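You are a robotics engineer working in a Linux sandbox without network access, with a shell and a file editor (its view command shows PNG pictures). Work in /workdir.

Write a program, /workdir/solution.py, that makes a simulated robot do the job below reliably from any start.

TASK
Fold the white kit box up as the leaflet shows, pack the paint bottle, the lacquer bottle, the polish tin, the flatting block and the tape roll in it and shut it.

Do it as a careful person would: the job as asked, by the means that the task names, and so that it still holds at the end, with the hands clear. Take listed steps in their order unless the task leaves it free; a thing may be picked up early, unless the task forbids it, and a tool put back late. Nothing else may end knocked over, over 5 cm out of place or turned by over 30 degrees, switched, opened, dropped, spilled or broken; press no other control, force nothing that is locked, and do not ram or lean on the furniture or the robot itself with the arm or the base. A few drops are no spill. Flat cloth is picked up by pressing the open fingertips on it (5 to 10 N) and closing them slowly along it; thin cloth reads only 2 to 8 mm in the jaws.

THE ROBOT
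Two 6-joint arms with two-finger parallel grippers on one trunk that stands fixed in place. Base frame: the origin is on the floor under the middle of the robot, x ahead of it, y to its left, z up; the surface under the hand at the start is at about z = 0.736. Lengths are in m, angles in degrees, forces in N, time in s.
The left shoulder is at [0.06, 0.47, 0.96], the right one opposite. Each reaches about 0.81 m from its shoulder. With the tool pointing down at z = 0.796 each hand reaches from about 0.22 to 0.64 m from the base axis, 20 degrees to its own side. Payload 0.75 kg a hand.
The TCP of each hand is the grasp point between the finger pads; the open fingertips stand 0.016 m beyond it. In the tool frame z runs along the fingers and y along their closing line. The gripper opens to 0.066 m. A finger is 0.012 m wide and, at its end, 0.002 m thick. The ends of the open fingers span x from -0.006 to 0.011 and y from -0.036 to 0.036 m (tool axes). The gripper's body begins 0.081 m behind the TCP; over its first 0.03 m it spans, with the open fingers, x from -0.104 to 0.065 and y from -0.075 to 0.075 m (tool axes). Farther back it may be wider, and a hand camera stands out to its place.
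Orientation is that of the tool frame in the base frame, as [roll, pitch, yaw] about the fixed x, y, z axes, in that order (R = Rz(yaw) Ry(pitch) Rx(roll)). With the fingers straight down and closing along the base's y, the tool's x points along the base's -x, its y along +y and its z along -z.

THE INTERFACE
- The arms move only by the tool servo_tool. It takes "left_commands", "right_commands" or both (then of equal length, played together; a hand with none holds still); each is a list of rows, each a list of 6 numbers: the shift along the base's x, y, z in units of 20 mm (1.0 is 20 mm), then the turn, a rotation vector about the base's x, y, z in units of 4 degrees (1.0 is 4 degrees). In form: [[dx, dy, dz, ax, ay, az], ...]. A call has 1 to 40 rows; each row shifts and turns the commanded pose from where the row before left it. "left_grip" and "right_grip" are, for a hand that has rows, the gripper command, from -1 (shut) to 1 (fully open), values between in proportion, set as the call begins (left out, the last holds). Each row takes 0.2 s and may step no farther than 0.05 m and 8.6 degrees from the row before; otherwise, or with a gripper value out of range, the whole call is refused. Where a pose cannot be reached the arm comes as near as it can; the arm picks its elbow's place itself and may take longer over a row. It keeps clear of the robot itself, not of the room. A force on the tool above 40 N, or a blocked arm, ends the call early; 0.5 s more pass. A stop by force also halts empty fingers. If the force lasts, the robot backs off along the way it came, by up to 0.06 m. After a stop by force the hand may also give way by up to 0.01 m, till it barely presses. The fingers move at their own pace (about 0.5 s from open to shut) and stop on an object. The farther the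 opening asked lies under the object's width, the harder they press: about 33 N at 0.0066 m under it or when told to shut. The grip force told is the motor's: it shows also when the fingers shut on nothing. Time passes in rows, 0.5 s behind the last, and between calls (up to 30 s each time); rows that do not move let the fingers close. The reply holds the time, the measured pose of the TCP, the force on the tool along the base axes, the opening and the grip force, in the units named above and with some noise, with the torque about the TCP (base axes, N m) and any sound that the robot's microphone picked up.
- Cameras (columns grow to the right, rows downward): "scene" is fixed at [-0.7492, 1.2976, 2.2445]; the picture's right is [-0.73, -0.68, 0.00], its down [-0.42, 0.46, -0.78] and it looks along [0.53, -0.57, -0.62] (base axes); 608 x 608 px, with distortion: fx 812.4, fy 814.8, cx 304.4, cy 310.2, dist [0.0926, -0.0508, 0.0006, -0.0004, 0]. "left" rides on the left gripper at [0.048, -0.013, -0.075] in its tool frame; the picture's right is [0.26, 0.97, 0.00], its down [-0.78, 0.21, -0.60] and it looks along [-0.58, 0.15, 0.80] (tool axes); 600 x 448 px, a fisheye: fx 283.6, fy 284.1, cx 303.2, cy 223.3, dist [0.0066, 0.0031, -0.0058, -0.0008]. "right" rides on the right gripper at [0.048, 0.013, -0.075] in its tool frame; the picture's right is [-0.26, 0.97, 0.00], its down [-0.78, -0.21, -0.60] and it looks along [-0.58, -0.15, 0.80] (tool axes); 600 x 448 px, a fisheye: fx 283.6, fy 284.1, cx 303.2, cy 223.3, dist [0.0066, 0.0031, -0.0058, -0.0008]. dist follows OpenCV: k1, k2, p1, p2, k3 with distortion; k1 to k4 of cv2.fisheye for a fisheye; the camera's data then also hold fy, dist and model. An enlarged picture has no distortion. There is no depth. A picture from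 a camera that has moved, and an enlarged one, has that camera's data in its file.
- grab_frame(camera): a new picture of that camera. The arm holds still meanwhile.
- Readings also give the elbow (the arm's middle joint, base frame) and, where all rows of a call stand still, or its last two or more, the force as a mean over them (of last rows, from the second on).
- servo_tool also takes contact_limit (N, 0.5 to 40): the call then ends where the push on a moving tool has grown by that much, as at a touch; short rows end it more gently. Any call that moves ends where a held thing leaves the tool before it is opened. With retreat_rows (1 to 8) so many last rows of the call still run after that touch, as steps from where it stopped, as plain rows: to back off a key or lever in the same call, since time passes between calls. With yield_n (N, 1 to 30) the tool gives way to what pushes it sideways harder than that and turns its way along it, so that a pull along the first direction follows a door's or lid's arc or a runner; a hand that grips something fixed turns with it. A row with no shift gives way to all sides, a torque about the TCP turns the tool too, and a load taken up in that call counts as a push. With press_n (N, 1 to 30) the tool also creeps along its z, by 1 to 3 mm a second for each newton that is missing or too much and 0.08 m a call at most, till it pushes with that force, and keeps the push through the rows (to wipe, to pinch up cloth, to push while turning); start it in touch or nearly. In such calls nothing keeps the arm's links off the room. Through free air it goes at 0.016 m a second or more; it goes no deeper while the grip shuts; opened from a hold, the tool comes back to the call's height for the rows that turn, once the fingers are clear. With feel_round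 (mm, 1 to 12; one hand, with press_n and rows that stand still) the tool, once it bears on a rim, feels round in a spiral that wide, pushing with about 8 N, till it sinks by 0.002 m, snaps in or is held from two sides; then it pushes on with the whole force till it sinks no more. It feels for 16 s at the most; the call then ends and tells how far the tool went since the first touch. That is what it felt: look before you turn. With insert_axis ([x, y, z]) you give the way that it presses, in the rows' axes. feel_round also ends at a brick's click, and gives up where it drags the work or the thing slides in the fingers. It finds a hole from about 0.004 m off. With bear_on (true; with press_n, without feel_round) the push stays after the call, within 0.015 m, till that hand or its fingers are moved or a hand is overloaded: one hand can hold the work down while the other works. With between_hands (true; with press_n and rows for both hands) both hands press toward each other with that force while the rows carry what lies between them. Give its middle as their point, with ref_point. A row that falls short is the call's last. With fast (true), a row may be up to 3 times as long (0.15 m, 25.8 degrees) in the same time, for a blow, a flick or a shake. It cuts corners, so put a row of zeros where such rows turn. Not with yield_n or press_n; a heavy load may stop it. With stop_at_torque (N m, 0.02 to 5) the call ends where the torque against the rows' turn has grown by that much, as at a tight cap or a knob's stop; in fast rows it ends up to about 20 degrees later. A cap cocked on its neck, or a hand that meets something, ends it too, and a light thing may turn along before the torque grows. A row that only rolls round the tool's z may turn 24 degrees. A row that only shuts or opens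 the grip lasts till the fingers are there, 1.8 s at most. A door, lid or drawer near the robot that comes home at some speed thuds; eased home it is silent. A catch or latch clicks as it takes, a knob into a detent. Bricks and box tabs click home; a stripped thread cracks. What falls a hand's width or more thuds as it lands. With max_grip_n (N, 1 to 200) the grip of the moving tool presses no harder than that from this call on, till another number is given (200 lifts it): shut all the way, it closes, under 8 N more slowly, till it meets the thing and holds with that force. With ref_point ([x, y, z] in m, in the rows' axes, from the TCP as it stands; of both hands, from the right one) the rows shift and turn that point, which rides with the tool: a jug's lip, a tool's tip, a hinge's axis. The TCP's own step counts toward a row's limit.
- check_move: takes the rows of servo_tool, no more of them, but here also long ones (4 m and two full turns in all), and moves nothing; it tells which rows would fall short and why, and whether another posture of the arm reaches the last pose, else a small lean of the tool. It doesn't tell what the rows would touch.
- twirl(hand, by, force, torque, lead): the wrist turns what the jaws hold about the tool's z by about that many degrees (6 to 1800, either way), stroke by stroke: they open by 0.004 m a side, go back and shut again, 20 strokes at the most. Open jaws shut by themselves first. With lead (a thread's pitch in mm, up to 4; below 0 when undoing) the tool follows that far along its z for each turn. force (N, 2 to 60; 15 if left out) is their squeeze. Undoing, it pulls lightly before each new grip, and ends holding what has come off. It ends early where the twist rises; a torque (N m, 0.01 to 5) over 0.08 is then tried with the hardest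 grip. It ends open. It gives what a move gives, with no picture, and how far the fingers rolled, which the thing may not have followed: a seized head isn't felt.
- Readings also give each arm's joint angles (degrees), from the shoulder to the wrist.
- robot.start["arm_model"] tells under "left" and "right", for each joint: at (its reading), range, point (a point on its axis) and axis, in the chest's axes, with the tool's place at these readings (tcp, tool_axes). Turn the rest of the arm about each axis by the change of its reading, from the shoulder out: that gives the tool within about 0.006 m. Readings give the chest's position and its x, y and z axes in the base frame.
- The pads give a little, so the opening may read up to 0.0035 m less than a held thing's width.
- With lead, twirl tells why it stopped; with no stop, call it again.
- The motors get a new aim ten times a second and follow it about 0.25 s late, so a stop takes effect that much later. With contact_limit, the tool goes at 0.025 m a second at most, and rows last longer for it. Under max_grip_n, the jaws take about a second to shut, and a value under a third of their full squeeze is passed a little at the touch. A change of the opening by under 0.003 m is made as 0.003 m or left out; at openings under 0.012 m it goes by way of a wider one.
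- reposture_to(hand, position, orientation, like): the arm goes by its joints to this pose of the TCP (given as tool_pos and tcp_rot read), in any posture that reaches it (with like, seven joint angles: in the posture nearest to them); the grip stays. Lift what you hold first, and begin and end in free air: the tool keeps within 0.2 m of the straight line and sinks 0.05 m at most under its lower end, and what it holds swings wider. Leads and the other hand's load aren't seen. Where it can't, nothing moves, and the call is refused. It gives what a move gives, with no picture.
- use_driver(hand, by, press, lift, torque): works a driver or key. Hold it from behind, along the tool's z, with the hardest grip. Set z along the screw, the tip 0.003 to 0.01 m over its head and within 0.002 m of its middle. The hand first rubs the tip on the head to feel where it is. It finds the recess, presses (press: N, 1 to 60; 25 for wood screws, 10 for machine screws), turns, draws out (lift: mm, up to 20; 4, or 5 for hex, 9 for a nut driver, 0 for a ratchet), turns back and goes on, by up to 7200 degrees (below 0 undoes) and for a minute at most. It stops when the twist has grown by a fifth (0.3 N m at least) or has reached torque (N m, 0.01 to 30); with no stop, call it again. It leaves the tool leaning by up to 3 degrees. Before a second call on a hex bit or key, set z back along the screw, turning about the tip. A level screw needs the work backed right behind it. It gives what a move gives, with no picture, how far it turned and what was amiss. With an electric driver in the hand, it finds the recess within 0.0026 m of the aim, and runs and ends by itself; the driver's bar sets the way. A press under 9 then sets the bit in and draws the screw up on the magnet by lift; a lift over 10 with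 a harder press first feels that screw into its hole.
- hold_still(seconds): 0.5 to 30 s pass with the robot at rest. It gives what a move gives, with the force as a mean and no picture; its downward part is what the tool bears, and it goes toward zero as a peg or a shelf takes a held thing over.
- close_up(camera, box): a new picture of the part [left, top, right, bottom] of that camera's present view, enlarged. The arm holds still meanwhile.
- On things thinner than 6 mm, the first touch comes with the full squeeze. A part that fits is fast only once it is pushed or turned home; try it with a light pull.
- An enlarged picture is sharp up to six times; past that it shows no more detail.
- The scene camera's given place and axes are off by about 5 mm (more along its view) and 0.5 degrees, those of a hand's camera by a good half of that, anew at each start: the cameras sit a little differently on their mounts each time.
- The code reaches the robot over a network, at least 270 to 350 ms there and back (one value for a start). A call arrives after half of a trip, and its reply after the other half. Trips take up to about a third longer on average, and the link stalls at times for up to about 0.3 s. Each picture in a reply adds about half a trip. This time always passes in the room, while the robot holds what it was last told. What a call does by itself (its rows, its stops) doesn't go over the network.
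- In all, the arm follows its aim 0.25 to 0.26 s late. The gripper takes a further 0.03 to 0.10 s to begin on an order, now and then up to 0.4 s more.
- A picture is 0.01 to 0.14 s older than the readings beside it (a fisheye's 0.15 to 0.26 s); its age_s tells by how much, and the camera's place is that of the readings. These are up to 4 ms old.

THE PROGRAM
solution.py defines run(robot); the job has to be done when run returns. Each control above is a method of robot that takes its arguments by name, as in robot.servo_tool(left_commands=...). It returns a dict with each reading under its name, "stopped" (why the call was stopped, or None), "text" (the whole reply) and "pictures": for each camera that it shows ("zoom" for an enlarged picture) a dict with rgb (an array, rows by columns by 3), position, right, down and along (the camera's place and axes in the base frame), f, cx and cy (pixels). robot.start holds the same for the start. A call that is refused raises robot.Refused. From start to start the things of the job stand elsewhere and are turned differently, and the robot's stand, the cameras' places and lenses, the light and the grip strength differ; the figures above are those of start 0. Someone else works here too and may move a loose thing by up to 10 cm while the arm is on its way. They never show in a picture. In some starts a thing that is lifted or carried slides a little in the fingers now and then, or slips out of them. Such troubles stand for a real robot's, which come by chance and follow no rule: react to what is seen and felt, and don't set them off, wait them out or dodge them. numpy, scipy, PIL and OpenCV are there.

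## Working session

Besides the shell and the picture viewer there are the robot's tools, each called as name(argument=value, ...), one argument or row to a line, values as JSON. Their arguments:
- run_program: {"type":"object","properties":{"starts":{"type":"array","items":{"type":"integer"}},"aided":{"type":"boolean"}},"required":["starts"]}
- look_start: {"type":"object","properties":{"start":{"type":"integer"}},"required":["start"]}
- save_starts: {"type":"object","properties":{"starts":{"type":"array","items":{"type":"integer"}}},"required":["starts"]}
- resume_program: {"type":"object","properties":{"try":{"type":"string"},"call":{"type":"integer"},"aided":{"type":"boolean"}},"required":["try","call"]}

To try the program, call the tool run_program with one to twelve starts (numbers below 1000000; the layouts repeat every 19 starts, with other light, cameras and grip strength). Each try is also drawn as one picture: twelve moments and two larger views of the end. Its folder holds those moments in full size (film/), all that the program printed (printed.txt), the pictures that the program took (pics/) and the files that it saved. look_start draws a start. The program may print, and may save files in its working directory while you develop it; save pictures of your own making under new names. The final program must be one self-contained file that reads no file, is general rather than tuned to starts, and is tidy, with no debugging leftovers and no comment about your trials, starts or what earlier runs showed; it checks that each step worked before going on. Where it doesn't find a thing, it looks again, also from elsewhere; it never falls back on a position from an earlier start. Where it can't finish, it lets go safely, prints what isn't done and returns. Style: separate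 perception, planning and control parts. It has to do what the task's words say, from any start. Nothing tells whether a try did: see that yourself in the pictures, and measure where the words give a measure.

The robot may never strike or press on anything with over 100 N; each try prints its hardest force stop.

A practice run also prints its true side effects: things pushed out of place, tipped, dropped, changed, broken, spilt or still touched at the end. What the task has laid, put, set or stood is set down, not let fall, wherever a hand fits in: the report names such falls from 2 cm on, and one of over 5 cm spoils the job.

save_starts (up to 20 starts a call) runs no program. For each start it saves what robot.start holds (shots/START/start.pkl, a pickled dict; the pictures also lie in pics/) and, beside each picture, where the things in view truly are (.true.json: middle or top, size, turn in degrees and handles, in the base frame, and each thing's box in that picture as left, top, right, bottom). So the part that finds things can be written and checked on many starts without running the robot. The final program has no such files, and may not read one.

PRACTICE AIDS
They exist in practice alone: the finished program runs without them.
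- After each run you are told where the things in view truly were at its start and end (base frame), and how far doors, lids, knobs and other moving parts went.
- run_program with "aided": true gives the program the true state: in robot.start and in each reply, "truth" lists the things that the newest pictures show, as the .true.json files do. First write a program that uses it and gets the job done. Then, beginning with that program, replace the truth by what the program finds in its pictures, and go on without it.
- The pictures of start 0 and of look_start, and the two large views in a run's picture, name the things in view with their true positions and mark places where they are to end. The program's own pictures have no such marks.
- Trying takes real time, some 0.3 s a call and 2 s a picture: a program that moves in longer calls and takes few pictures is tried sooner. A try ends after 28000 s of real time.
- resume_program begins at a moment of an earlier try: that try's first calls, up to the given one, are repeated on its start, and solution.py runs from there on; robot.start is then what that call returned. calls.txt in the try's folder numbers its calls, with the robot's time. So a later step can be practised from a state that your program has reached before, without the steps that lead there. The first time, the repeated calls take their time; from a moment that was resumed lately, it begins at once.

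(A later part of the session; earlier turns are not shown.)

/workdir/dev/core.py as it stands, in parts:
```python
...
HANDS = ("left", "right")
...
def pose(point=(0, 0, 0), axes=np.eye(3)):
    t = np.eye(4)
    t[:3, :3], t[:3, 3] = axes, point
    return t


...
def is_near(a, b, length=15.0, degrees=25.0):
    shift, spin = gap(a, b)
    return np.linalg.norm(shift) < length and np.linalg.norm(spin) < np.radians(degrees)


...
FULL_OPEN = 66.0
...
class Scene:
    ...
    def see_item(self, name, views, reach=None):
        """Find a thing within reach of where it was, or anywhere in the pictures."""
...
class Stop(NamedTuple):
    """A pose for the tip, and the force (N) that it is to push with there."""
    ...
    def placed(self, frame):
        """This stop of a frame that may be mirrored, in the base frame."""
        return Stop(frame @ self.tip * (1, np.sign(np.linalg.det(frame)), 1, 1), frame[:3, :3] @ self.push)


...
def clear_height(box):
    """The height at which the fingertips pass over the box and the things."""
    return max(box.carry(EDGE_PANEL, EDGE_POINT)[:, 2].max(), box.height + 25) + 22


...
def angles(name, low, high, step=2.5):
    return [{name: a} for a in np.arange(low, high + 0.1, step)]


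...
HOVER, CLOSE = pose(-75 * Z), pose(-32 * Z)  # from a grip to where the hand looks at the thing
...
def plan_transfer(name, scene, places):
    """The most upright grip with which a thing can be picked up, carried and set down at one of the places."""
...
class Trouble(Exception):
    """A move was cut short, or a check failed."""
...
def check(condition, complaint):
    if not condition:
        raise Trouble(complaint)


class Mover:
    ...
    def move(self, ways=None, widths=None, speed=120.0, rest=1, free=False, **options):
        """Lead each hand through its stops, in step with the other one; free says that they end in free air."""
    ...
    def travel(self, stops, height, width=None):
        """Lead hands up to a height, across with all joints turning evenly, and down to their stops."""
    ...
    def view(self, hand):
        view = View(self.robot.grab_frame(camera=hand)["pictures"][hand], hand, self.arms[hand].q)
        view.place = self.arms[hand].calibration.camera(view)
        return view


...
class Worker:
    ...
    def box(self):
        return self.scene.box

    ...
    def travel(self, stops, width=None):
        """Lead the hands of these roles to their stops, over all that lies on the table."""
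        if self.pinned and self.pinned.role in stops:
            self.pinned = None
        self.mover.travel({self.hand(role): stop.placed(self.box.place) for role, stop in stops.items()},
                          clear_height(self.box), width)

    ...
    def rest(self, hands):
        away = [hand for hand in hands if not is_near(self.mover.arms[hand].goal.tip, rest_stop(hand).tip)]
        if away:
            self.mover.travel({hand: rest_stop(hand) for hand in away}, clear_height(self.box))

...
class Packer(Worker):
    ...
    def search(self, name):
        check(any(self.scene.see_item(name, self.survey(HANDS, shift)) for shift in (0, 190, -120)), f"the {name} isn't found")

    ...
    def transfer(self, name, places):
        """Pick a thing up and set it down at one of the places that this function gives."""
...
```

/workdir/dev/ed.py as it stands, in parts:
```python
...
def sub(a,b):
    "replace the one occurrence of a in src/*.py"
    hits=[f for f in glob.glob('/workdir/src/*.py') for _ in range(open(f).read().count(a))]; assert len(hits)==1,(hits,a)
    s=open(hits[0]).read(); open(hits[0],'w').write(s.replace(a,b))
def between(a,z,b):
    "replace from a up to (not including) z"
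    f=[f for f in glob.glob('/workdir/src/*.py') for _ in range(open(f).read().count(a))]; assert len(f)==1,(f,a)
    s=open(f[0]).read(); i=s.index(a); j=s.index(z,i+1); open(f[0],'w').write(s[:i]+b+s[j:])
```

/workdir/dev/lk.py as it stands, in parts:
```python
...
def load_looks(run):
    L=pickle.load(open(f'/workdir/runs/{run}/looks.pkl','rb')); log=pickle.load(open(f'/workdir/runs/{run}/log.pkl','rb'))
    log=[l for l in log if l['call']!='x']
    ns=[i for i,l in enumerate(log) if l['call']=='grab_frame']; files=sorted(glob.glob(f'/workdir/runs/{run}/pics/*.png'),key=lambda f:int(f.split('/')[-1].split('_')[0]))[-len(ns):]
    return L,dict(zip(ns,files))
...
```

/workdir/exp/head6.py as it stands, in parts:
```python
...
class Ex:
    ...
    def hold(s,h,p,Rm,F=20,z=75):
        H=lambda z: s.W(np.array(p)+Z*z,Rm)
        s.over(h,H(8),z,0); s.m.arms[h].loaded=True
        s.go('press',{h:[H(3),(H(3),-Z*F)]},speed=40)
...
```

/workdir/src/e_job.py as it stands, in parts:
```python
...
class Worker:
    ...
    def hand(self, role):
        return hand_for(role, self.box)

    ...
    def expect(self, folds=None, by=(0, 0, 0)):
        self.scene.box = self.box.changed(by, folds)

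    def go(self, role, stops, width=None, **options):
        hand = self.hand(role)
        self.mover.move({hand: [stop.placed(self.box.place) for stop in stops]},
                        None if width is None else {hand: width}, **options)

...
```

```bash
cd /workdir && cat dev/footer.py; cat exp/p3.py; cat dev/sum.py dev/pries.py dev/fw.py dev/step.sh
```

```text
# ---------------------------------------------------------------- dev only
import pickle, sys, time, glob, traceback, copy
np.set_printoptions(precision=1, suppress=True, linewidth=200)
SHORT = {"side": "s", "front ear": "fe", "back ear": "be", "wing": "w"}
def short(n): return SHORT[n[:-1]] + n[-1] if n[-1] in "+-" else n
def true_box(truth, fresh=None):
    b = truth.get("white kit box")
    if not b: return None
    side = 1 if abs(wrap(b["yaw"])) < 90 else -1
    names = {"front": "front wall", "rim": "wall top", "inner": "inner wall", "back": "back wall", "lid": "lid", "flap": "lid flap"}
    for sign, word in zip("+-", ("right", "left")[::side]):
        names |= {"side" + sign: word + " side", "front ear" + sign: word + " front ear", "back ear" + sign: word + " back ear", "wing" + sign: word + " lid wing"}
    folds = {n: truth["white kit box " + t]["now"] for n, t in names.items() if "white kit box " + t in truth}
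    stale = {n for n, t in names.items() if fresh is not None and "white kit box " + t not in fresh}
    if fresh and "white kit box lid" in fresh and "back" in stale:
        p = (np.array(truth["white kit box lid"]["pivot"]) - b["centre"]) * 1e3
        folds["back"] = float(np.degrees(np.arctan2(p[2], p[1] * cos(b["yaw"]) - p[0] * sin(b["yaw"]) - 86.5))); stale.discard("back")
    return dict(spot=[b["centre"][0] * 1e3, b["centre"][1] * 1e3, wrap(b["yaw"], 180)], height=b["centre"][2] * 1e3, side=side, folds=folds, tilt=b["tilt"], stale=stale)
class Spy:
    def __init__(s, robot):
        s._r = robot; s.start = robot.start; s.Refused = robot.Refused; s.log = []; s.truth = {}; s.f = open("log.txt", "w"); s.n = 0; s.n0 = 0; s.t = 0; s.shown = {}
        s._note("start", {}, robot.start)
    def say(s, *a): s.f.write(" ".join(" ".join(map(str, a)).split()).replace("[ ", "[") + "\n"); s.f.flush()
    def _note(s, name, kw, r):
        s.t = r.get("time", s.t); s.last = r
        s.fresh = [t["name"] for t in r.get("truth", [])]
        for t in r.get("truth", []): s.truth[t["name"]] = t
        s.log.append(dict(call=name, kw=kw, reply={k: v for k, v in r.items() if k != "pictures"}))
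        extra = [l for l in r["text"].split("\n") if not l.startswith(("left_", "right_", "left j", "right j", "chest", "time", "stops so far"))]
        if name in ("servo_tool", "hold_still") and extra: s.say("   #", s.n + s.n0, str(extra)[:130])
    def __getattr__(s, name):
        def call(**kw):
            r = getattr(s._r, name)(**kw); s.n += 1; s._note(name, kw, r); return r
        return call
    def changes(s):
        b = true_box(s.truth, s.fresh)
        if not b: return ""
        now = {short(n): a for n, a in b["folds"].items() if n not in b["stale"]} | {"box": np.r_[b["spot"], b["tilt"]]}
        now |= {n.split()[0]: np.r_[np.array(s.truth[n]["centre"]) * 1e3, s.truth[n]["yaw"], s.truth[n]["tilt"]] for n in KINDS if n in s.truth}
        out = []
        for n, a in now.items():
            if np.abs(a - s.shown.get(n, 0)).max() > 1.5: s.shown[n] = a; out.append("%s=%s" % (n, np.round(a).astype(int)))
        return " ".join(out)
import os
if RESUME: RESUME = RESUME + "_" + os.path.basename(os.getcwd()).split("_")[1]
def dump_box(b): return b and (b.spot.copy(), b.height, b.side, dict(b.folds))
def dump_view(v): return dict(hand=v.hand, q=v.q, place=v.place, n=v.n, picture=v.picture)
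def run(robot):
    d = Spy(robot); job = Job(d); m = job.mover; sc = job.scene; looks = []; states = []
    def tag(): 
        f = sys._getframe(2); out = []
        while f:
            if f.f_code.co_name in ("attempt", "run"): break
            if f.f_code.co_name not in ("go", "move", "<lambda>") and f.f_code.co_name not in out: out.append(f.f_code.co_name)
            f = f.f_back
        return "/".join(out[:2][::-1])
    def move(ways=None, widths=None, **k):
        try: Mover.move(m, ways, widths, **k)
        finally:
            B = job.box.place if job.box else np.eye(4); o = ""
            for h in HANDS if "press_tabs" in tag() or "tuck" in tag() else sorted(set(ways or {}) | set(widths or {})):
                a = m.arms[h]; o += " %s%s e%s F%s w%.0f" % (h[0], apply(inverse(B), a.tip[:3, 3]).round().astype(int), (B[:3, :3].T @ gap(a.goal.tip, a.tip)[0]).round().astype(int), a.force.round().astype(int), a.width)
            d.say(d.n + d.n0, tag(), o, "|", d.changes())
    def view(hand):
        v = Mover.view(m, hand); v.n = d.n; v.picture = {k: x for k, x in d.last["pictures"][hand].items() if k != "rgb"}; return v
    m.move, m.view = move, view
    fits = []
    def fit(*a, f=fit_box): r = f(*a); fits.append(r[1]); return r
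    globals()["fit_box"] = fit
    globals()["print"] = lambda *a, p=print: (d.say("PRINT", *a), p(*a))
    def see_box(views, searches):
        before = dump_box(sc.box); fits.clear(); t = time.process_time(); ok = Scene.see_box(sc, views, searches); b = true_box(d.truth, d.fresh)
        names = sorted({n for c in searches for n in c[0]})
        d.say("  LOOK", [v.n for v in views], "ok" if ok else "BAD", "fit", np.round(np.array(fits[1::2]) * 100).astype(int), sc.box.spot, "d%s" % (sc.box.spot - b["spot"]) if b else "",
              *("%s=%.0f" % (short(n), sc.box.folds[n]) + ("(%.0f%s)" % (b["folds"].get(n, -99), "?" * (n in b["stale"])) if b else "") for n in names), "%.1fs" % (time.process_time() - t))
        looks.append(dict(kind="box", views=[dump_view(v) for v in views], before=before, after=dump_box(sc.box), searches=searches, truth=b, ok=ok)); return ok
    def see_item(name, views, reach=None):
        before = sc.items.get(name); ok = Scene.see_item(sc, name, views, reach); i = sc.items.get(name); t = d.truth.get(name)
        d.say("  ITEM", name, views[0].n, "ok" if ok else "BAD", *((i.point, round(i.yaw), "%.2f" % i.score) if ok else ()), *(("d", i.point[:2] - np.array(t["centre"][:2]) * 1e3, round(wrap(i.yaw - t["yaw"], KINDS[name].period or .1))) if ok and t else ()))
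        looks.append(dict(kind=name, views=[dump_view(v) for v in views], before=before and tuple(before), after=i and tuple(i), box=dump_box(sc.box), reach=reach, truth=t, ok=ok)); return ok
    sc.see_box, sc.see_item = see_box, see_item
    if LAST < 50:
        def attempt(title, step):
            try: step(); return True
            except Trouble as e: print(title, e); return False
        job.attempt = attempt
    KEEP = ("command", "lead", "planned", "doubt")
    if RESUME:
        st = [x for x in pickle.load(open("/workdir/runs/%s/states.pkl" % RESUME, "rb")) if x["k"] == FIRST][-1]
        sc.box = Box(*st["box"]); sc.items = {n: Item(*i) for n, i in st["items"].items()}; sc.calibration.errors = st["errors"]
        sc.table = Table.__new__(Table); sc.table.__dict__ = st["table"]; job.pinned = st["pinned"] and Hold(*st["pinned"]); d.n0 = st["n"]; d.truth = st["truth"] | d.truth
        for h in HANDS:
            for k in KEEP: setattr(m.arms[h], k, st[h][k])
            m.arms[h].goal = Stop(*st[h]["goal"])
        if "left_tool_pos" not in robot.start: [m.arms[h].read(st["reply"]) for h in HANDS]
    try:
        steps = job.steps()
        if "experiment" in globals(): steps[FIRST] = ("experiment", lambda: experiment(job, d))
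        for k in range(FIRST, len(steps) + 1):
            if sc.table: states.append(copy.deepcopy(dict(k=k, n=d.n + d.n0, box=dump_box(sc.box), items={n: tuple(i) for n, i in sc.items.items()}, errors=sc.calibration.errors, pinned=job.pinned and tuple(job.pinned), truth=d.truth,
                reply=[l["reply"] for l in d.log if "left_tool_pos" in l["reply"]][-1], **{h: {x: getattr(m.arms[h], x) for x in KEEP} | {"goal": tuple(m.arms[h].goal)} for h in HANDS})) | dict(table=sc.table.__dict__))
            if k > LAST or k == len(steps): break
            d.say("==", k, steps[k][0], "call", d.n + d.n0, "t=%.0f" % d.t)
            if not job.attempt(*steps[k]): print("FAILED", k, steps[k][0]); break
        if LAST > 50:
            with suppress(Trouble): job.withdraw()
        d.say("== END t=%.0f" % d.t)
    except Exception: d.say(traceback.format_exc()); print("CRASH", traceback.format_exc()[-400:])
    finally:
        for n, x in (("log", d.log), ("looks", looks), ("states", states)): pickle.dump(x, open(n + ".pkl", "wb"))
_spy_init = Spy.__init__
def _init(s, robot):
    _spy_init(s, robot)
    if RESUME and "left_tool_pos" not in robot.start:
        s.start = [x for x in pickle.load(open("/workdir/runs/%s/states.pkl" % RESUME, "rb")) if x["k"] == FIRST][-1]["reply"]; s.log.append(dict(call="x", kw={}, reply=s.start))
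Spy.__init__ = _init
def experiment(job, d):
    name = {12: "wing-", 3: "side+", 11: "wing+", 4: "side-"}[FIRST]; leaf = LEAVES[name]; role = 1 - leaf.hold.role; hand = job.hand(role)
    job.inspect({role: leaf.lookout}); job.pin(leaf.hold); job.look([role])
    for k, (lateral, split) in enumerate(((1, 0), (0, 0), (1, 1), (0, 1)) * 3):
        lf = leaf if lateral else leaf._replace(hold=leaf.hold._replace(point=(leaf.hold.point[0], leaf.hinge[1])))
        way = job.reachable(role, partial(lf.pry, 6.5))
        job.travel({role: way[0]}, leaf.width)
        job.go(role, way[1:4], speed=30); res = [d.last[hand + "_grip_force"]]
        for part in ([way[4:5], way[5:6]] if split else [way[4:7]]):
            job.go(role, part, speed=30); res += ["g", d.last[hand + "_grip_force"], "angle", true_box(d.truth)["folds"][name]]
        d.say("TRY lateral", lateral, "split", split, *res, "lean", np.round(way[0].tip[:3, 2] * 100), true_box(d.truth)["spot"])
        job.go(role, way[-1:])
        job.inspect({role: leaf.lookout})
"""sum.py RUN.. : one block per try: troubles, stops, pry tries, final truth"""
import sys,glob,re
for a in sys.argv[1:]:
  for r in sorted(glob.glob(f'/workdir/runs/{a}*')):
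    L=open(r+'/log.txt').read().split('\n'); k=0; out=[]; last={}; steps={}
    for l in L:
        if l.startswith('=='): k=l.split()[1]; t=l.split('t=')[-1]; steps[k]=dict(last)
        if l.startswith('PRINT'): out.append(f'  [{k}] '+l[6:130])
        if l.startswith('#') and 'click' not in l and 'left the tool' not in l and 'passed its limit' not in l: out.append(f'  [{k}] '+l[:110])
        if 'BAD' in l: out.append(f'  [{k}] '+l[:130])
        if '|' in l: last.update(re.findall(r'([a-z+-]+)=(-?\d+)',l.split('|')[1]))
    pries=[]; k=0
    for l in L:
        if l.startswith('=='): k=l.split()[1]
        if re.match(r'\d+ \w+/pry ',l): pries.append(k)
    g=lambda k,ns:' '.join(f'{n}={steps.get(k,{}).get(n,"?")}' for n in ns.split())
    print(r[14:],'t=',t,'pries',{k:pries.count(k)//3 for k in sorted(set(pries)) if pries.count(k)>3},'|',g('9','s+ s- fe+ fe- be+ be-'),'|',g('15','w+ w- flap back'),'|',g('END','back lid flap'),'| pinch',sum('pinch_front_wall/grip' in l for l in L),'press',sum('press_tabs_home/grip' in l for l in L))
    for o in out[:14]:
        if 'is folded, packed' not in o: print(o)
import sys,glob,re,pickle,numpy as np
for a in sys.argv[1:]:
  for r in sorted(glob.glob(f'/workdir/runs/{a}*')):
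    L=open(r+'/log.txt').read().split('\n'); log=[l for l in pickle.load(open(r+'/log.pkl','rb')) if l['call']!='x']; n0=int(L[0].split('call ')[1].split()[0]) if L[0].startswith('==') else 0
    out={}; i=0
    while i<len(L):
        l=L[i]
        if l.startswith('=='): k=l.split()[1]
        if re.match(r'\d+ \w+/pry ',l):
            n=int(l.split()[0])-n0; h={'l':'left','r':'right'}[l.split()[2][0]]; rep=log[n]['reply']
            ok=bool(re.search(r'[+mrp-]=\d',L[i+1].split('|')[-1]))
            e=re.search(r'e\[(.*?)\]',l).group(1).split()
            out.setdefault(k,[]).append('%s g%.1f x%s z%s Fz%.0f'%('OK' if ok else '--',rep[h+'_grip_force'],e[0],e[2],rep[h+'_ft_force'][2])); i+=2
        i+=1
    for k,v in out.items(): print(r[14:],k,' | '.join(v[:4]))
import sys,glob,re
for a in sys.argv[1:]:
  for r in sorted(glob.glob(f'/workdir/runs/{a}*')):
    T=open(r+'/log.txt').read()
    if '== 9 ' not in T: continue
    pre,t=T.split('== 9 '); t=t.split('PRINT')[0].split('== ')[0]
    v=lambda t,n:[int(x) for l in t.split('\n') if '|' in l for x in re.findall(' '+re.escape(n)+r'=(-?\d+)',l.split('|')[1])] or [0]
    z=re.search(r'pinch_front_wall/grip \w\[\S+ \S+ (\d+)',t)
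    print(r[14:],'side max',max(v(pre,'s+')),max(v(pre,'s-')),'rest',v(pre,'s+')[-1],v(pre,'s-')[-1],'ears',max(v(t,'fe+')),max(v(t,'fe-')),'z',z and z.group(1),'rim',v(t,'rim')[2:6],'pinch',t.count('pinch_front_wall/grip'),'press',t.count('home/grip'))
#!/bin/bash
# step.sh RUN K [N] : the log of step K (first N lines), without plain travels
awk -v k=$2 '/^== /{f=($2==k)} f' /workdir/runs/$1/log.txt | grep -v -E "/travel .*\|$" | sed -E 's/ [0-9.]+s$//' | cut -c1-${W:-200} | head -${3:-60}
```

```bash
cd /workdir && cat > /tmp/e.py <<'EOF'
from ed import sub, between
sub('''        to_hold = np.r_[self.hold.point, 0] - self.hinge - self.out
        jam = 8 * to_hold / -(to_hold @ outward)
''','''        jam = -8 * outward
''')
sub('''            self.go(role, way[4:-1], speed=30)
''','''            for stop in way[4:-1]:  # in one sweep, the finger would lose its bite
                self.go(role, [stop], speed=30)
''')
sub('angles(crease, 0, 110)','angles(crease, 0, leaf.wanted[1] + 30)')
sub('angles(name, 0, 115))','angles(name, 0, best + 30))')
sub('0 * X, (6, 6), (0, 0))','0 * X, (6, 80), (0, 0))')
between('''        self.mover.move({hand: [self.mover.arms[hand].goal.placed(move) for move in moves]''','''        self.expect(by=by)''','''        arms = [self.mover.arms[self.hand(role)] for role in roles]
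        ends = [moves[-1] @ arm.tip for arm in arms]
        self.mover.move({arm.name: [arm.goal.placed(move) for move in moves] for arm in arms}, speed=40)
        lags = [(end - arm.tip)[:3, 3] * (X + Y) for arm, end in zip(arms, ends)]
        self.mover.move({arm.name: [arm.goal.placed(pose(lag))] for arm, lag in zip(arms, lags)}, speed=40)
''')
EOF
cat dev/ed.py; PYTHONPATH=dev python3 /tmp/e.py; grep -n -A14 "def slide" src/e_job.py; python3 dev/fw.py 067 072; W=220 dev/step.sh 072_start23 18 50
```

```text
import glob
def sub(a,b):
    "replace the one occurrence of a in src/*.py"
    hits=[f for f in glob.glob('/workdir/src/*.py') for _ in range(open(f).read().count(a))]; assert len(hits)==1,(hits,a)
    s=open(hits[0]).read(); open(hits[0],'w').write(s.replace(a,b))
def between(a,z,b):
    "replace from a up to (not including) z"
    f=[f for f in glob.glob('/workdir/src/*.py') for _ in range(open(f).read().count(a))]; assert len(f)==1,(f,a)
    s=open(f[0]).read(); i=s.index(a); j=s.index(z,i+1); open(f[0],'w').write(s[:i]+b+s[j:])
193:    def slide(self, roles, spot):
194-        """Slide the box to a spot with the hands that have hold of it."""
195-        start, by = self.box, spot - self.box.spot
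196-        moves = [start.changed(by * share).place @ inverse(start.place) for share in (0.25, 0.5, 0.75, 1)]
197-        arms = [self.mover.arms[self.hand(role)] for role in roles]
198-        ends = [moves[-1] @ arm.tip for arm in arms]
199-        self.mover.move({arm.name: [arm.goal.placed(move) for move in moves] for arm in arms}, speed=40)
200-        lags = [(end - arm.tip)[:3, 3] * (X + Y) for arm, end in zip(arms, ends)]
201-        self.mover.move({arm.name: [arm.goal.placed(pose(lag))] for arm, lag in zip(arms, lags)}, speed=40)
202-        self.expect(by=by)
203-
204-    def lay_out(self):
205-        """Bring the blank to where both hands reach all of it."""
206-        spot = work_spot(self.scene.table, self.box, *BLANK_SPOT)
207-        for _ in range(4):
067_start0 side max 136 138 rest 79 80 ears 101 0 z None rim [15, 27, 22] pinch 0 press 0
067_start1 side max 135 140 rest 78 80 ears 96 0 z 31 rim [30, 26, 31, 39] pinch 3 press 4
067_start15 side max 135 140 rest 78 82 ears 96 0 z 38 rim [32, 30, 26, 29] pinch 3 press 4
067_start3 side max 134 139 rest 78 80 ears 97 0 z 37 rim [35, 33, 29, 31] pinch 18 press 12
067_start8 side max 135 140 rest 78 81 ears 103 0 z 23 rim [37, 48, 52, 47] pinch 1 press 4
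072_start19 side max 136 140 rest 78 82 ears 102 0 z 50 rim [21, 35, 33, 28] pinch 5 press 4
072_start20 side max 135 139 rest 79 80 ears 98 0 z 42 rim [36, 33, 37, 29] pinch 3 press 4
072_start21 side max 136 139 rest 79 80 ears 98 0 z 40 rim [37, 33, 30, 32] pinch 5 press 4
072_start22 side max 135 139 rest 78 81 ears 97 0 z 39 rim [32, 30, 32, 27] pinch 5 press 2
072_start23 side max 135 138 rest 78 80 ears 98 0 z 40 rim [35, 37, 30, 33] pinch 3 press 10
072_start24 side max 135 134 rest 78 78 ears 98 0 z 44 rim [37, 34, 31, 26] pinch 3 press 4
072_start26 side max 135 140 rest 78 82 ears 102 0 z 43 rim [16, 14, 22, 17] pinch 5 press 4
072_start27 side max 136 139 rest 79 81 ears 106 0 z 54 rim [35, 31, 47, 44] pinch 3 press 0
072_start28 side max 134 140 rest 78 82 ears 97 0 z 38 rim [31, 30, 27, 23] pinch 3 press 4
072_start29 side max 135 138 rest 78 79 ears 102 0 z 29 rim [37, 34, 42, 39] pinch 3 press 4
072_start30 side max 135 138 rest 78 80 ears 101 0 z 38 rim [36, 35, 37, 39] pinch 3 press 4
072_start31 side max 134 140 rest 78 81 ears 94 0 z 42 rim [14, 20, 17, 15] pinch 5 press 4
== 18 pack the flatting block call 392 t=947
LOOK [395] ok fit [80] [402.6 -39.7 -3.9] d[-1.4 -3.7 0.1]
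ITEM flatting block 398 ok [460. 379. 747.4] 100 0.92 d [1. -3.] 0
ITEM flatting block 401 ok [459. 380. 747.4] 100 0.76 d [0. -2.] 0
ITEM flatting block 404 ok [460. 379. 747.4] 100 0.93 d [1. -3.] 0
ITEM flatting block 407 ok [459. 380. 747.4] 100 0.76 d [0. -2.] 0
ITEM flatting block 410 ok [460. 379. 747.4] 100 0.92 d [1. -3.] 0
ITEM flatting block 413 ok [459. 380. 747.4] 100 0.77 d [0. -2.] 0
ITEM flatting block 416 ok [460. 379. 747.4] 100 0.92 d [1. -3.] 0
ITEM flatting block 419 ok [459. 380. 747.4] 100 0.76 d [0. -2.] 0
ITEM flatting block 422 ok [460. 379. 747.4] 100 0.92 d [1. -3.] 0
PRINT pack the flatting block: the flatting block isn't where it was seen
423 withdraw l[16 468 134] e[0 1 3] F[-1 -1 -8] w66 |
LOOK [426] ok fit [80] [402.4 -39.7 -3.9] d[-1.6 -3.7 0.1]
ITEM flatting block 429 ok [459. 380. 747.4] 100 0.77 d [0. -2.] 0
ITEM flatting block 432 ok [460. 379. 747.4] 100 0.92 d [1. -3.] 0
ITEM flatting block 435 ok [459. 380. 747.4] 100 0.75 d [0. -2.] 0
ITEM flatting block 438 ok [460. 379. 747.4] 100 0.93 d [1. -3.] 0
ITEM flatting block 441 ok [459. 380. 747.4] 100 0.76 d [0. -2.] 0
ITEM flatting block 444 ok [460. 379. 747.4] 100 0.92 d [1. -3.] 0
ITEM flatting block 447 ok [459. 380. 747.4] 100 0.76 d [0. -2.] 0
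ITEM flatting block 450 ok [460. 379. 747.4] 100 0.93 d [1. -3.] 0
ITEM flatting block 453 ok [459. 380. 747.4] 100 0.76 d [0. -2.] 0
PRINT pack the flatting block: the flatting block isn't where it was seen
454 withdraw l[12 472 128] e[0 -1 -1] F[-2 -1 -8] w66 |
LOOK [458] ok fit [80] [402.3 -39.8 -4. ] d[-1.7 -3.8 0. ]
ITEM flatting block 461 ok [460. 379. 747.4] 100 0.93 d [1. -3.] 0
ITEM flatting block 464 ok [459. 380. 747.4] 100 0.76 d [0. -2.] 0
ITEM flatting block 467 ok [460. 379. 747.4] 100 0.93 d [1. -3.] 0
ITEM flatting block 470 ok [459. 380. 747.4] 100 0.77 d [0. -2.] 0
ITEM flatting block 473 ok [460. 379. 747.4] 100 0.93 d [1. -3.] 0
ITEM flatting block 476 ok [459. 381. 747.4] 100 0.76 d [0. -1.] 0
ITEM flatting block 479 ok [460. 379. 747.4] 100 0.93 d [1. -3.] 0
ITEM flatting block 482 ok [459. 382. 747.4] 100 0.75 d [0. 0.] 0
ITEM flatting block 485 ok [460. 379. 747.4] 100 0.92 d [1. -3.] 0
PRINT pack the flatting block: the flatting block isn't where it was seen
486 withdraw l[16 467 131] e[0 0 0] F[0 -1 -8] w66 |
LOOK [489] ok fit [82] [402.5 -40. -3.9] d[-1.5 -4. 0.1]
ITEM flatting block 492 ok [459. 380. 747.4] 100 0.76 d [0. -2.] 0
ITEM flatting block 495 ok [460. 379. 747.4] 100 0.92 d [1. -3.] 0
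ITEM flatting block 498 ok [459. 380. 747.4] 100 0.76 d [0. -2.] 0
ITEM flatting block 501 ok [460. 379. 747.4] 100 0.92 d [1. -3.] 0
ITEM flatting block 504 ok [459. 380. 747.4] 100 0.76 d [0. -2.] 0
ITEM flatting block 507 ok [460. 379. 747.4] 100 0.93 d [1. -3.] 0
ITEM flatting block 510 ok [459. 380. 747.4] 100 0.76 d [0. -2.] 0
ITEM flatting block 513 ok [460. 379. 747.4] 100 0.92 d [1. -3.] 0
ITEM flatting block 516 ok [459. 380. 747.4] 100 0.76 d [0. -2.] 0
PRINT pack the flatting block: the flatting block isn't where it was seen
517 withdraw l[13 474 126] e[0 1 0] F[-1 -1 -8] w66 |
PRINT FAILED 18 pack the flatting block
```

```bash
cd /workdir && cat > /tmp/e.py <<'EOF'
from ed import sub, between
between('''    def approach(self, name, places):''','''    def transfer(self, name, places):''','''    def hover_over(self, name, places):
        plan = plan_transfer(name, self.scene, places())
        check(plan, f"the {name} is out of reach")
        self.rest(set(HANDS) - {plan.hand})
        if not is_near(self.mover.arms[plan.hand].goal.tip, plan.way[0] @ HOVER):
            self.mover.travel({plan.hand: Stop(plan.way[0] @ HOVER)}, clear_height(self.box), FULL_OPEN)
        return plan

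    def approach(self, name, places):
        """Come down over a thing until it is seen to stay put; returns the plan for it."""
        mover, scene = self.mover, self.scene
        for _ in range(5):
            if not scene.see_item(name, [mover.view(self.hover_over(name, places).hand)], 130):
                self.search(name)
                continue
            plan, before = self.hover_over(name, places), scene.items[name].point
            mover.travel({plan.hand: Stop(plan.way[0] @ CLOSE)}, self.box.height, plan.width)
            if scene.see_item(name, [mover.view(plan.hand)], 130) and np.linalg.norm(scene.items[name].point - before) < 4:
                return plan
        raise Trouble(f"the {name} isn't where it was seen")

''')
EOF
PYTHONPATH=dev python3 /tmp/e.py; cat dev/lk.py; for s in 21 22 24 29 30 31; do echo $s; awk '/^== /{k=$2} /ITEM/&&k>=17{print k,$0}' runs/072_start$s/log.txt | grep -E "^20|paint" | head -9 | cut -c1-110; done
```

```text
"""lk.py RUN N[,N..] : overlay of matched (green) / missed (red) edges for the looks with these picture numbers -> /tmp/m.png"""
import sys,glob,pickle
sys.path.insert(0,'/workdir/dev')
from core import *
def load_looks(run):
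    L=pickle.load(open(f'/workdir/runs/{run}/looks.pkl','rb')); log=pickle.load(open(f'/workdir/runs/{run}/log.pkl','rb'))
    log=[l for l in log if l['call']!='x']
    ns=[i for i,l in enumerate(log) if l['call']=='grab_frame']; files=sorted(glob.glob(f'/workdir/runs/{run}/pics/*.png'),key=lambda f:int(f.split('/')[-1].split('_')[0]))[-len(ns):]
    return L,dict(zip(ns,files))
def mkview(d,files):
    rgb=cv2.imread(files[d['n']])[...,::-1]; v=View(d['picture']|{'rgb':rgb},d['hand'],d['q']); v.place=d['place']; v.rgb=rgb; v.n=d['n']; return v
def overlay(v,box,s=1.15):
    im=cv2.resize(np.ascontiguousarray(v.rgb[...,::-1]),None,fx=s,fy=s)
    _,p,_=box.edges(v.eye)
    for x in v.project(p): cv2.circle(im,tuple(int(a*s+.5*s) for a in x),1,(0,0,255),-1)
    m=Matches(v,box,3,v.place)
    for x,e in zip(v.project(box.carry(m.panels,m.points)),m.misses(box)): cv2.circle(im,tuple(int(a*s+.5*s) for a in x),1,(0,255,0) if abs(e)<2 else (0,200,255),-1)
    return im
if __name__=='__main__':
    L,files=load_looks(sys.argv[1]); out=[]
    for l in L:
        for d in l['views']:
            if d['n'] in map(int,sys.argv[2].split(',')) and l['kind']=='box': out.append(overlay(mkview(d,files),Box(*l['after'])))
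    if len(out)>1: out+=[out[0]*0]*(len(out)%2)
    cv2.imwrite('/tmp/m.png',np.vstack([np.hstack(out[i:i+2]) for i in range(0,len(out),2)]))
21
17 ITEM paint bottle 395 ok [334.1 -465. 741.3] 159 0.87 d [6.1 3. ] 1
17 ITEM paint bottle 397 ok [336.1 -466. 741.3] 159 0.82 d [8.1 2. ] 1
17 ITEM paint bottle 407 ok [335.3 -68. 744.3] 87 0.61 d [3.3 3. ] 0
20 ITEM polish tin 448 ok [438.5 -73.4 744.3] 0 0.42 d [0.5 2.6] 0
20 ITEM lacquer bottle 448 ok [381.3 -64.2 744.3] 87 0.46 d [1.3 4.8] 0
20 ITEM paint bottle 448 BAD
20 ITEM polish tin 457 ok [437.5 -73.4 744.3] 0 0.37 d [-0.5 2.6] 0
20 ITEM lacquer bottle 457 ok [381.3 -64.2 744.3] 87 0.50 d [1.3 4.8] 0
20 ITEM paint bottle 457 BAD
22
17 ITEM paint bottle 386 ok [359. -359. 742.4] 158 0.89 d [-8. -1.] 0
17 ITEM paint bottle 388 ok [359. -359. 742.4] 158 0.78 d [-8. -1.] 0
17 ITEM paint bottle 397 ok [345.2 -67.9 745.4] 88 0.52 d [-5.8 -0.9] 0
20 ITEM polish tin 439 ok [443.6 -75.9 745.4] 0 0.35 d [-8.4 -2.9] 0
20 ITEM lacquer bottle 439 ok [389.2 -68.9 745.4] 87 0.40 d [-6.8 -0.9] -2
20 ITEM paint bottle 439 BAD
20 ITEM polish tin 448 ok [443.6 -75.9 745.4] 0 0.35 d [-8.4 -2.9] 0
20 ITEM lacquer bottle 448 ok [389.2 -68.9 745.4] 87 0.42 d [-6.8 -0.9] -2
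20 ITEM paint bottle 448 BAD
24
17 ITEM paint bottle 340 ok [248.8 -476.2 748.3] 153 0.94 d [6.8 0.8] -1
17 ITEM paint bottle 342 ok [249.8 -477.2 748.3] 154 0.82 d [7.8 -0.2] 0
17 ITEM paint bottle 352 ok [338.3 -66.6 751.3] 92 0.54 d [8.3 0.4] 2
20 ITEM polish tin 392 ok [438.2 -70.4 751.3] 0 0.55 d [6.2 -1.4] 0
20 ITEM lacquer bottle 392 ok [381.3 -66. 751.3] 88 0.50 d [6.3 1. ] 0
20 ITEM paint bottle 392 BAD
20 ITEM polish tin 401 ok [438.2 -70.4 751.3] 0 0.55 d [6.2 -1.4] 0
20 ITEM lacquer bottle 401 ok [381.3 -66. 751.3] 88 0.52 d [6.3 1. ] 0
20 ITEM paint bottle 401 BAD
29
17 ITEM paint bottle 340 ok [385.9 -388.1 745.6] 336 0.91 d [0.9 0.9] -1
17 ITEM paint bottle 342 ok [384.9 -388.1 745.6] 336 0.73 d [-0.1 0.9] -1
17 ITEM paint bottle 352 BAD
17 ITEM paint bottle 358 BAD
17 ITEM paint bottle 361 BAD
17 ITEM paint bottle 370 ok [330.9 -71.9 748.6] 268 0.84 d [0.9 1.1] 0
17 ITEM paint bottle 380 BAD
17 ITEM paint bottle 383 BAD
17 ITEM paint bottle 392 ok [331.8 -71.3 748.6] 270 0.91 d [1.8 1.7] 1
30
17 ITEM paint bottle 428 ok [305.2 -326.2 738.4] 344 0.90 d [1.2 2.8] 0
17 ITEM paint bottle 430 ok [306.2 -327.2 738.4] 342 0.79 d [2.2 1.8] -1
17 ITEM paint bottle 440 ok [364.9 -64.5 741.4] 272 0.63 d [0.9 1.5] 2
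20 ITEM polish tin 479 ok [462.8 -65.8 741.4] 0 0.38 d [-2.2 1.2] 0
20 ITEM lacquer bottle 479 ok [407. -60.2 741.4] 268 0.57 d [-1. 0.8] -2
20 ITEM paint bottle 479 BAD
20 ITEM polish tin 488 ok [462.8 -65.8 741.4] 0 0.36 d [-2.2 1.2] 0
20 ITEM lacquer bottle 488 ok [407. -60.2 741.4] 268 0.59 d [-1. 0.8] -2
20 ITEM paint bottle 488 BAD
31
17 ITEM paint bottle 379 ok [292.7 -340.3 745.2] 26 0.90 d [2.7 0.7] -2
17 ITEM paint bottle 381 ok [292.7 -339.3 745.2] 27 0.82 d [2.7 1.7] 0
17 ITEM paint bottle 391 ok [356.7 -66.2 748.2] 87 0.44 d [2.7 0.8] -2
20 ITEM polish tin 430 ok [459.1 -77.4 748.2] 0 0.41 d [2.1 -0.4] 0
20 ITEM lacquer bottle 430 ok [402.7 -68.7 748.2] 88 0.36 d [2.7 2.3] 0
20 ITEM paint bottle 430 BAD
20 ITEM polish tin 439 ok [458.1 -78.4 748.2] 0 0.40 d [1.1 -1.4] 0
20 ITEM lacquer bottle 439 ok [402.7 -69.7 748.2] 88 0.37 d [2.7 1.3] 0
20 ITEM paint bottle 439 BAD
```

```bash
cd /workdir && cat > dev/pic.py <<'EOF'
"""pic.py RUN:N,N RUN:N .. -> /tmp/m.png"""
import sys
sys.path.insert(0,'/workdir/dev')
from lk import *
out=[]
for a in sys.argv[1:]:
    run,ns=a.split(':'); L,files=load_looks(run)
    for n in ns.split(','):
        im=cv2.imread(files[int(n)]); cv2.putText(im,f'{run} {n}',(5,20),0,0.6,(0,0,255),2); out.append(im)
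c=3 if len(out)>4 else 2
out+=[out[0]*0]*(-len(out)%c)
cv2.imwrite('/tmp/m.png',np.vstack([np.hstack(out[i:i+c]) for i in range(0,len(out),c)]))
EOF
python3 dev/pic.py 072_start29:352,358,361 072_start22:397,439,441
```

```text
(no output)
```

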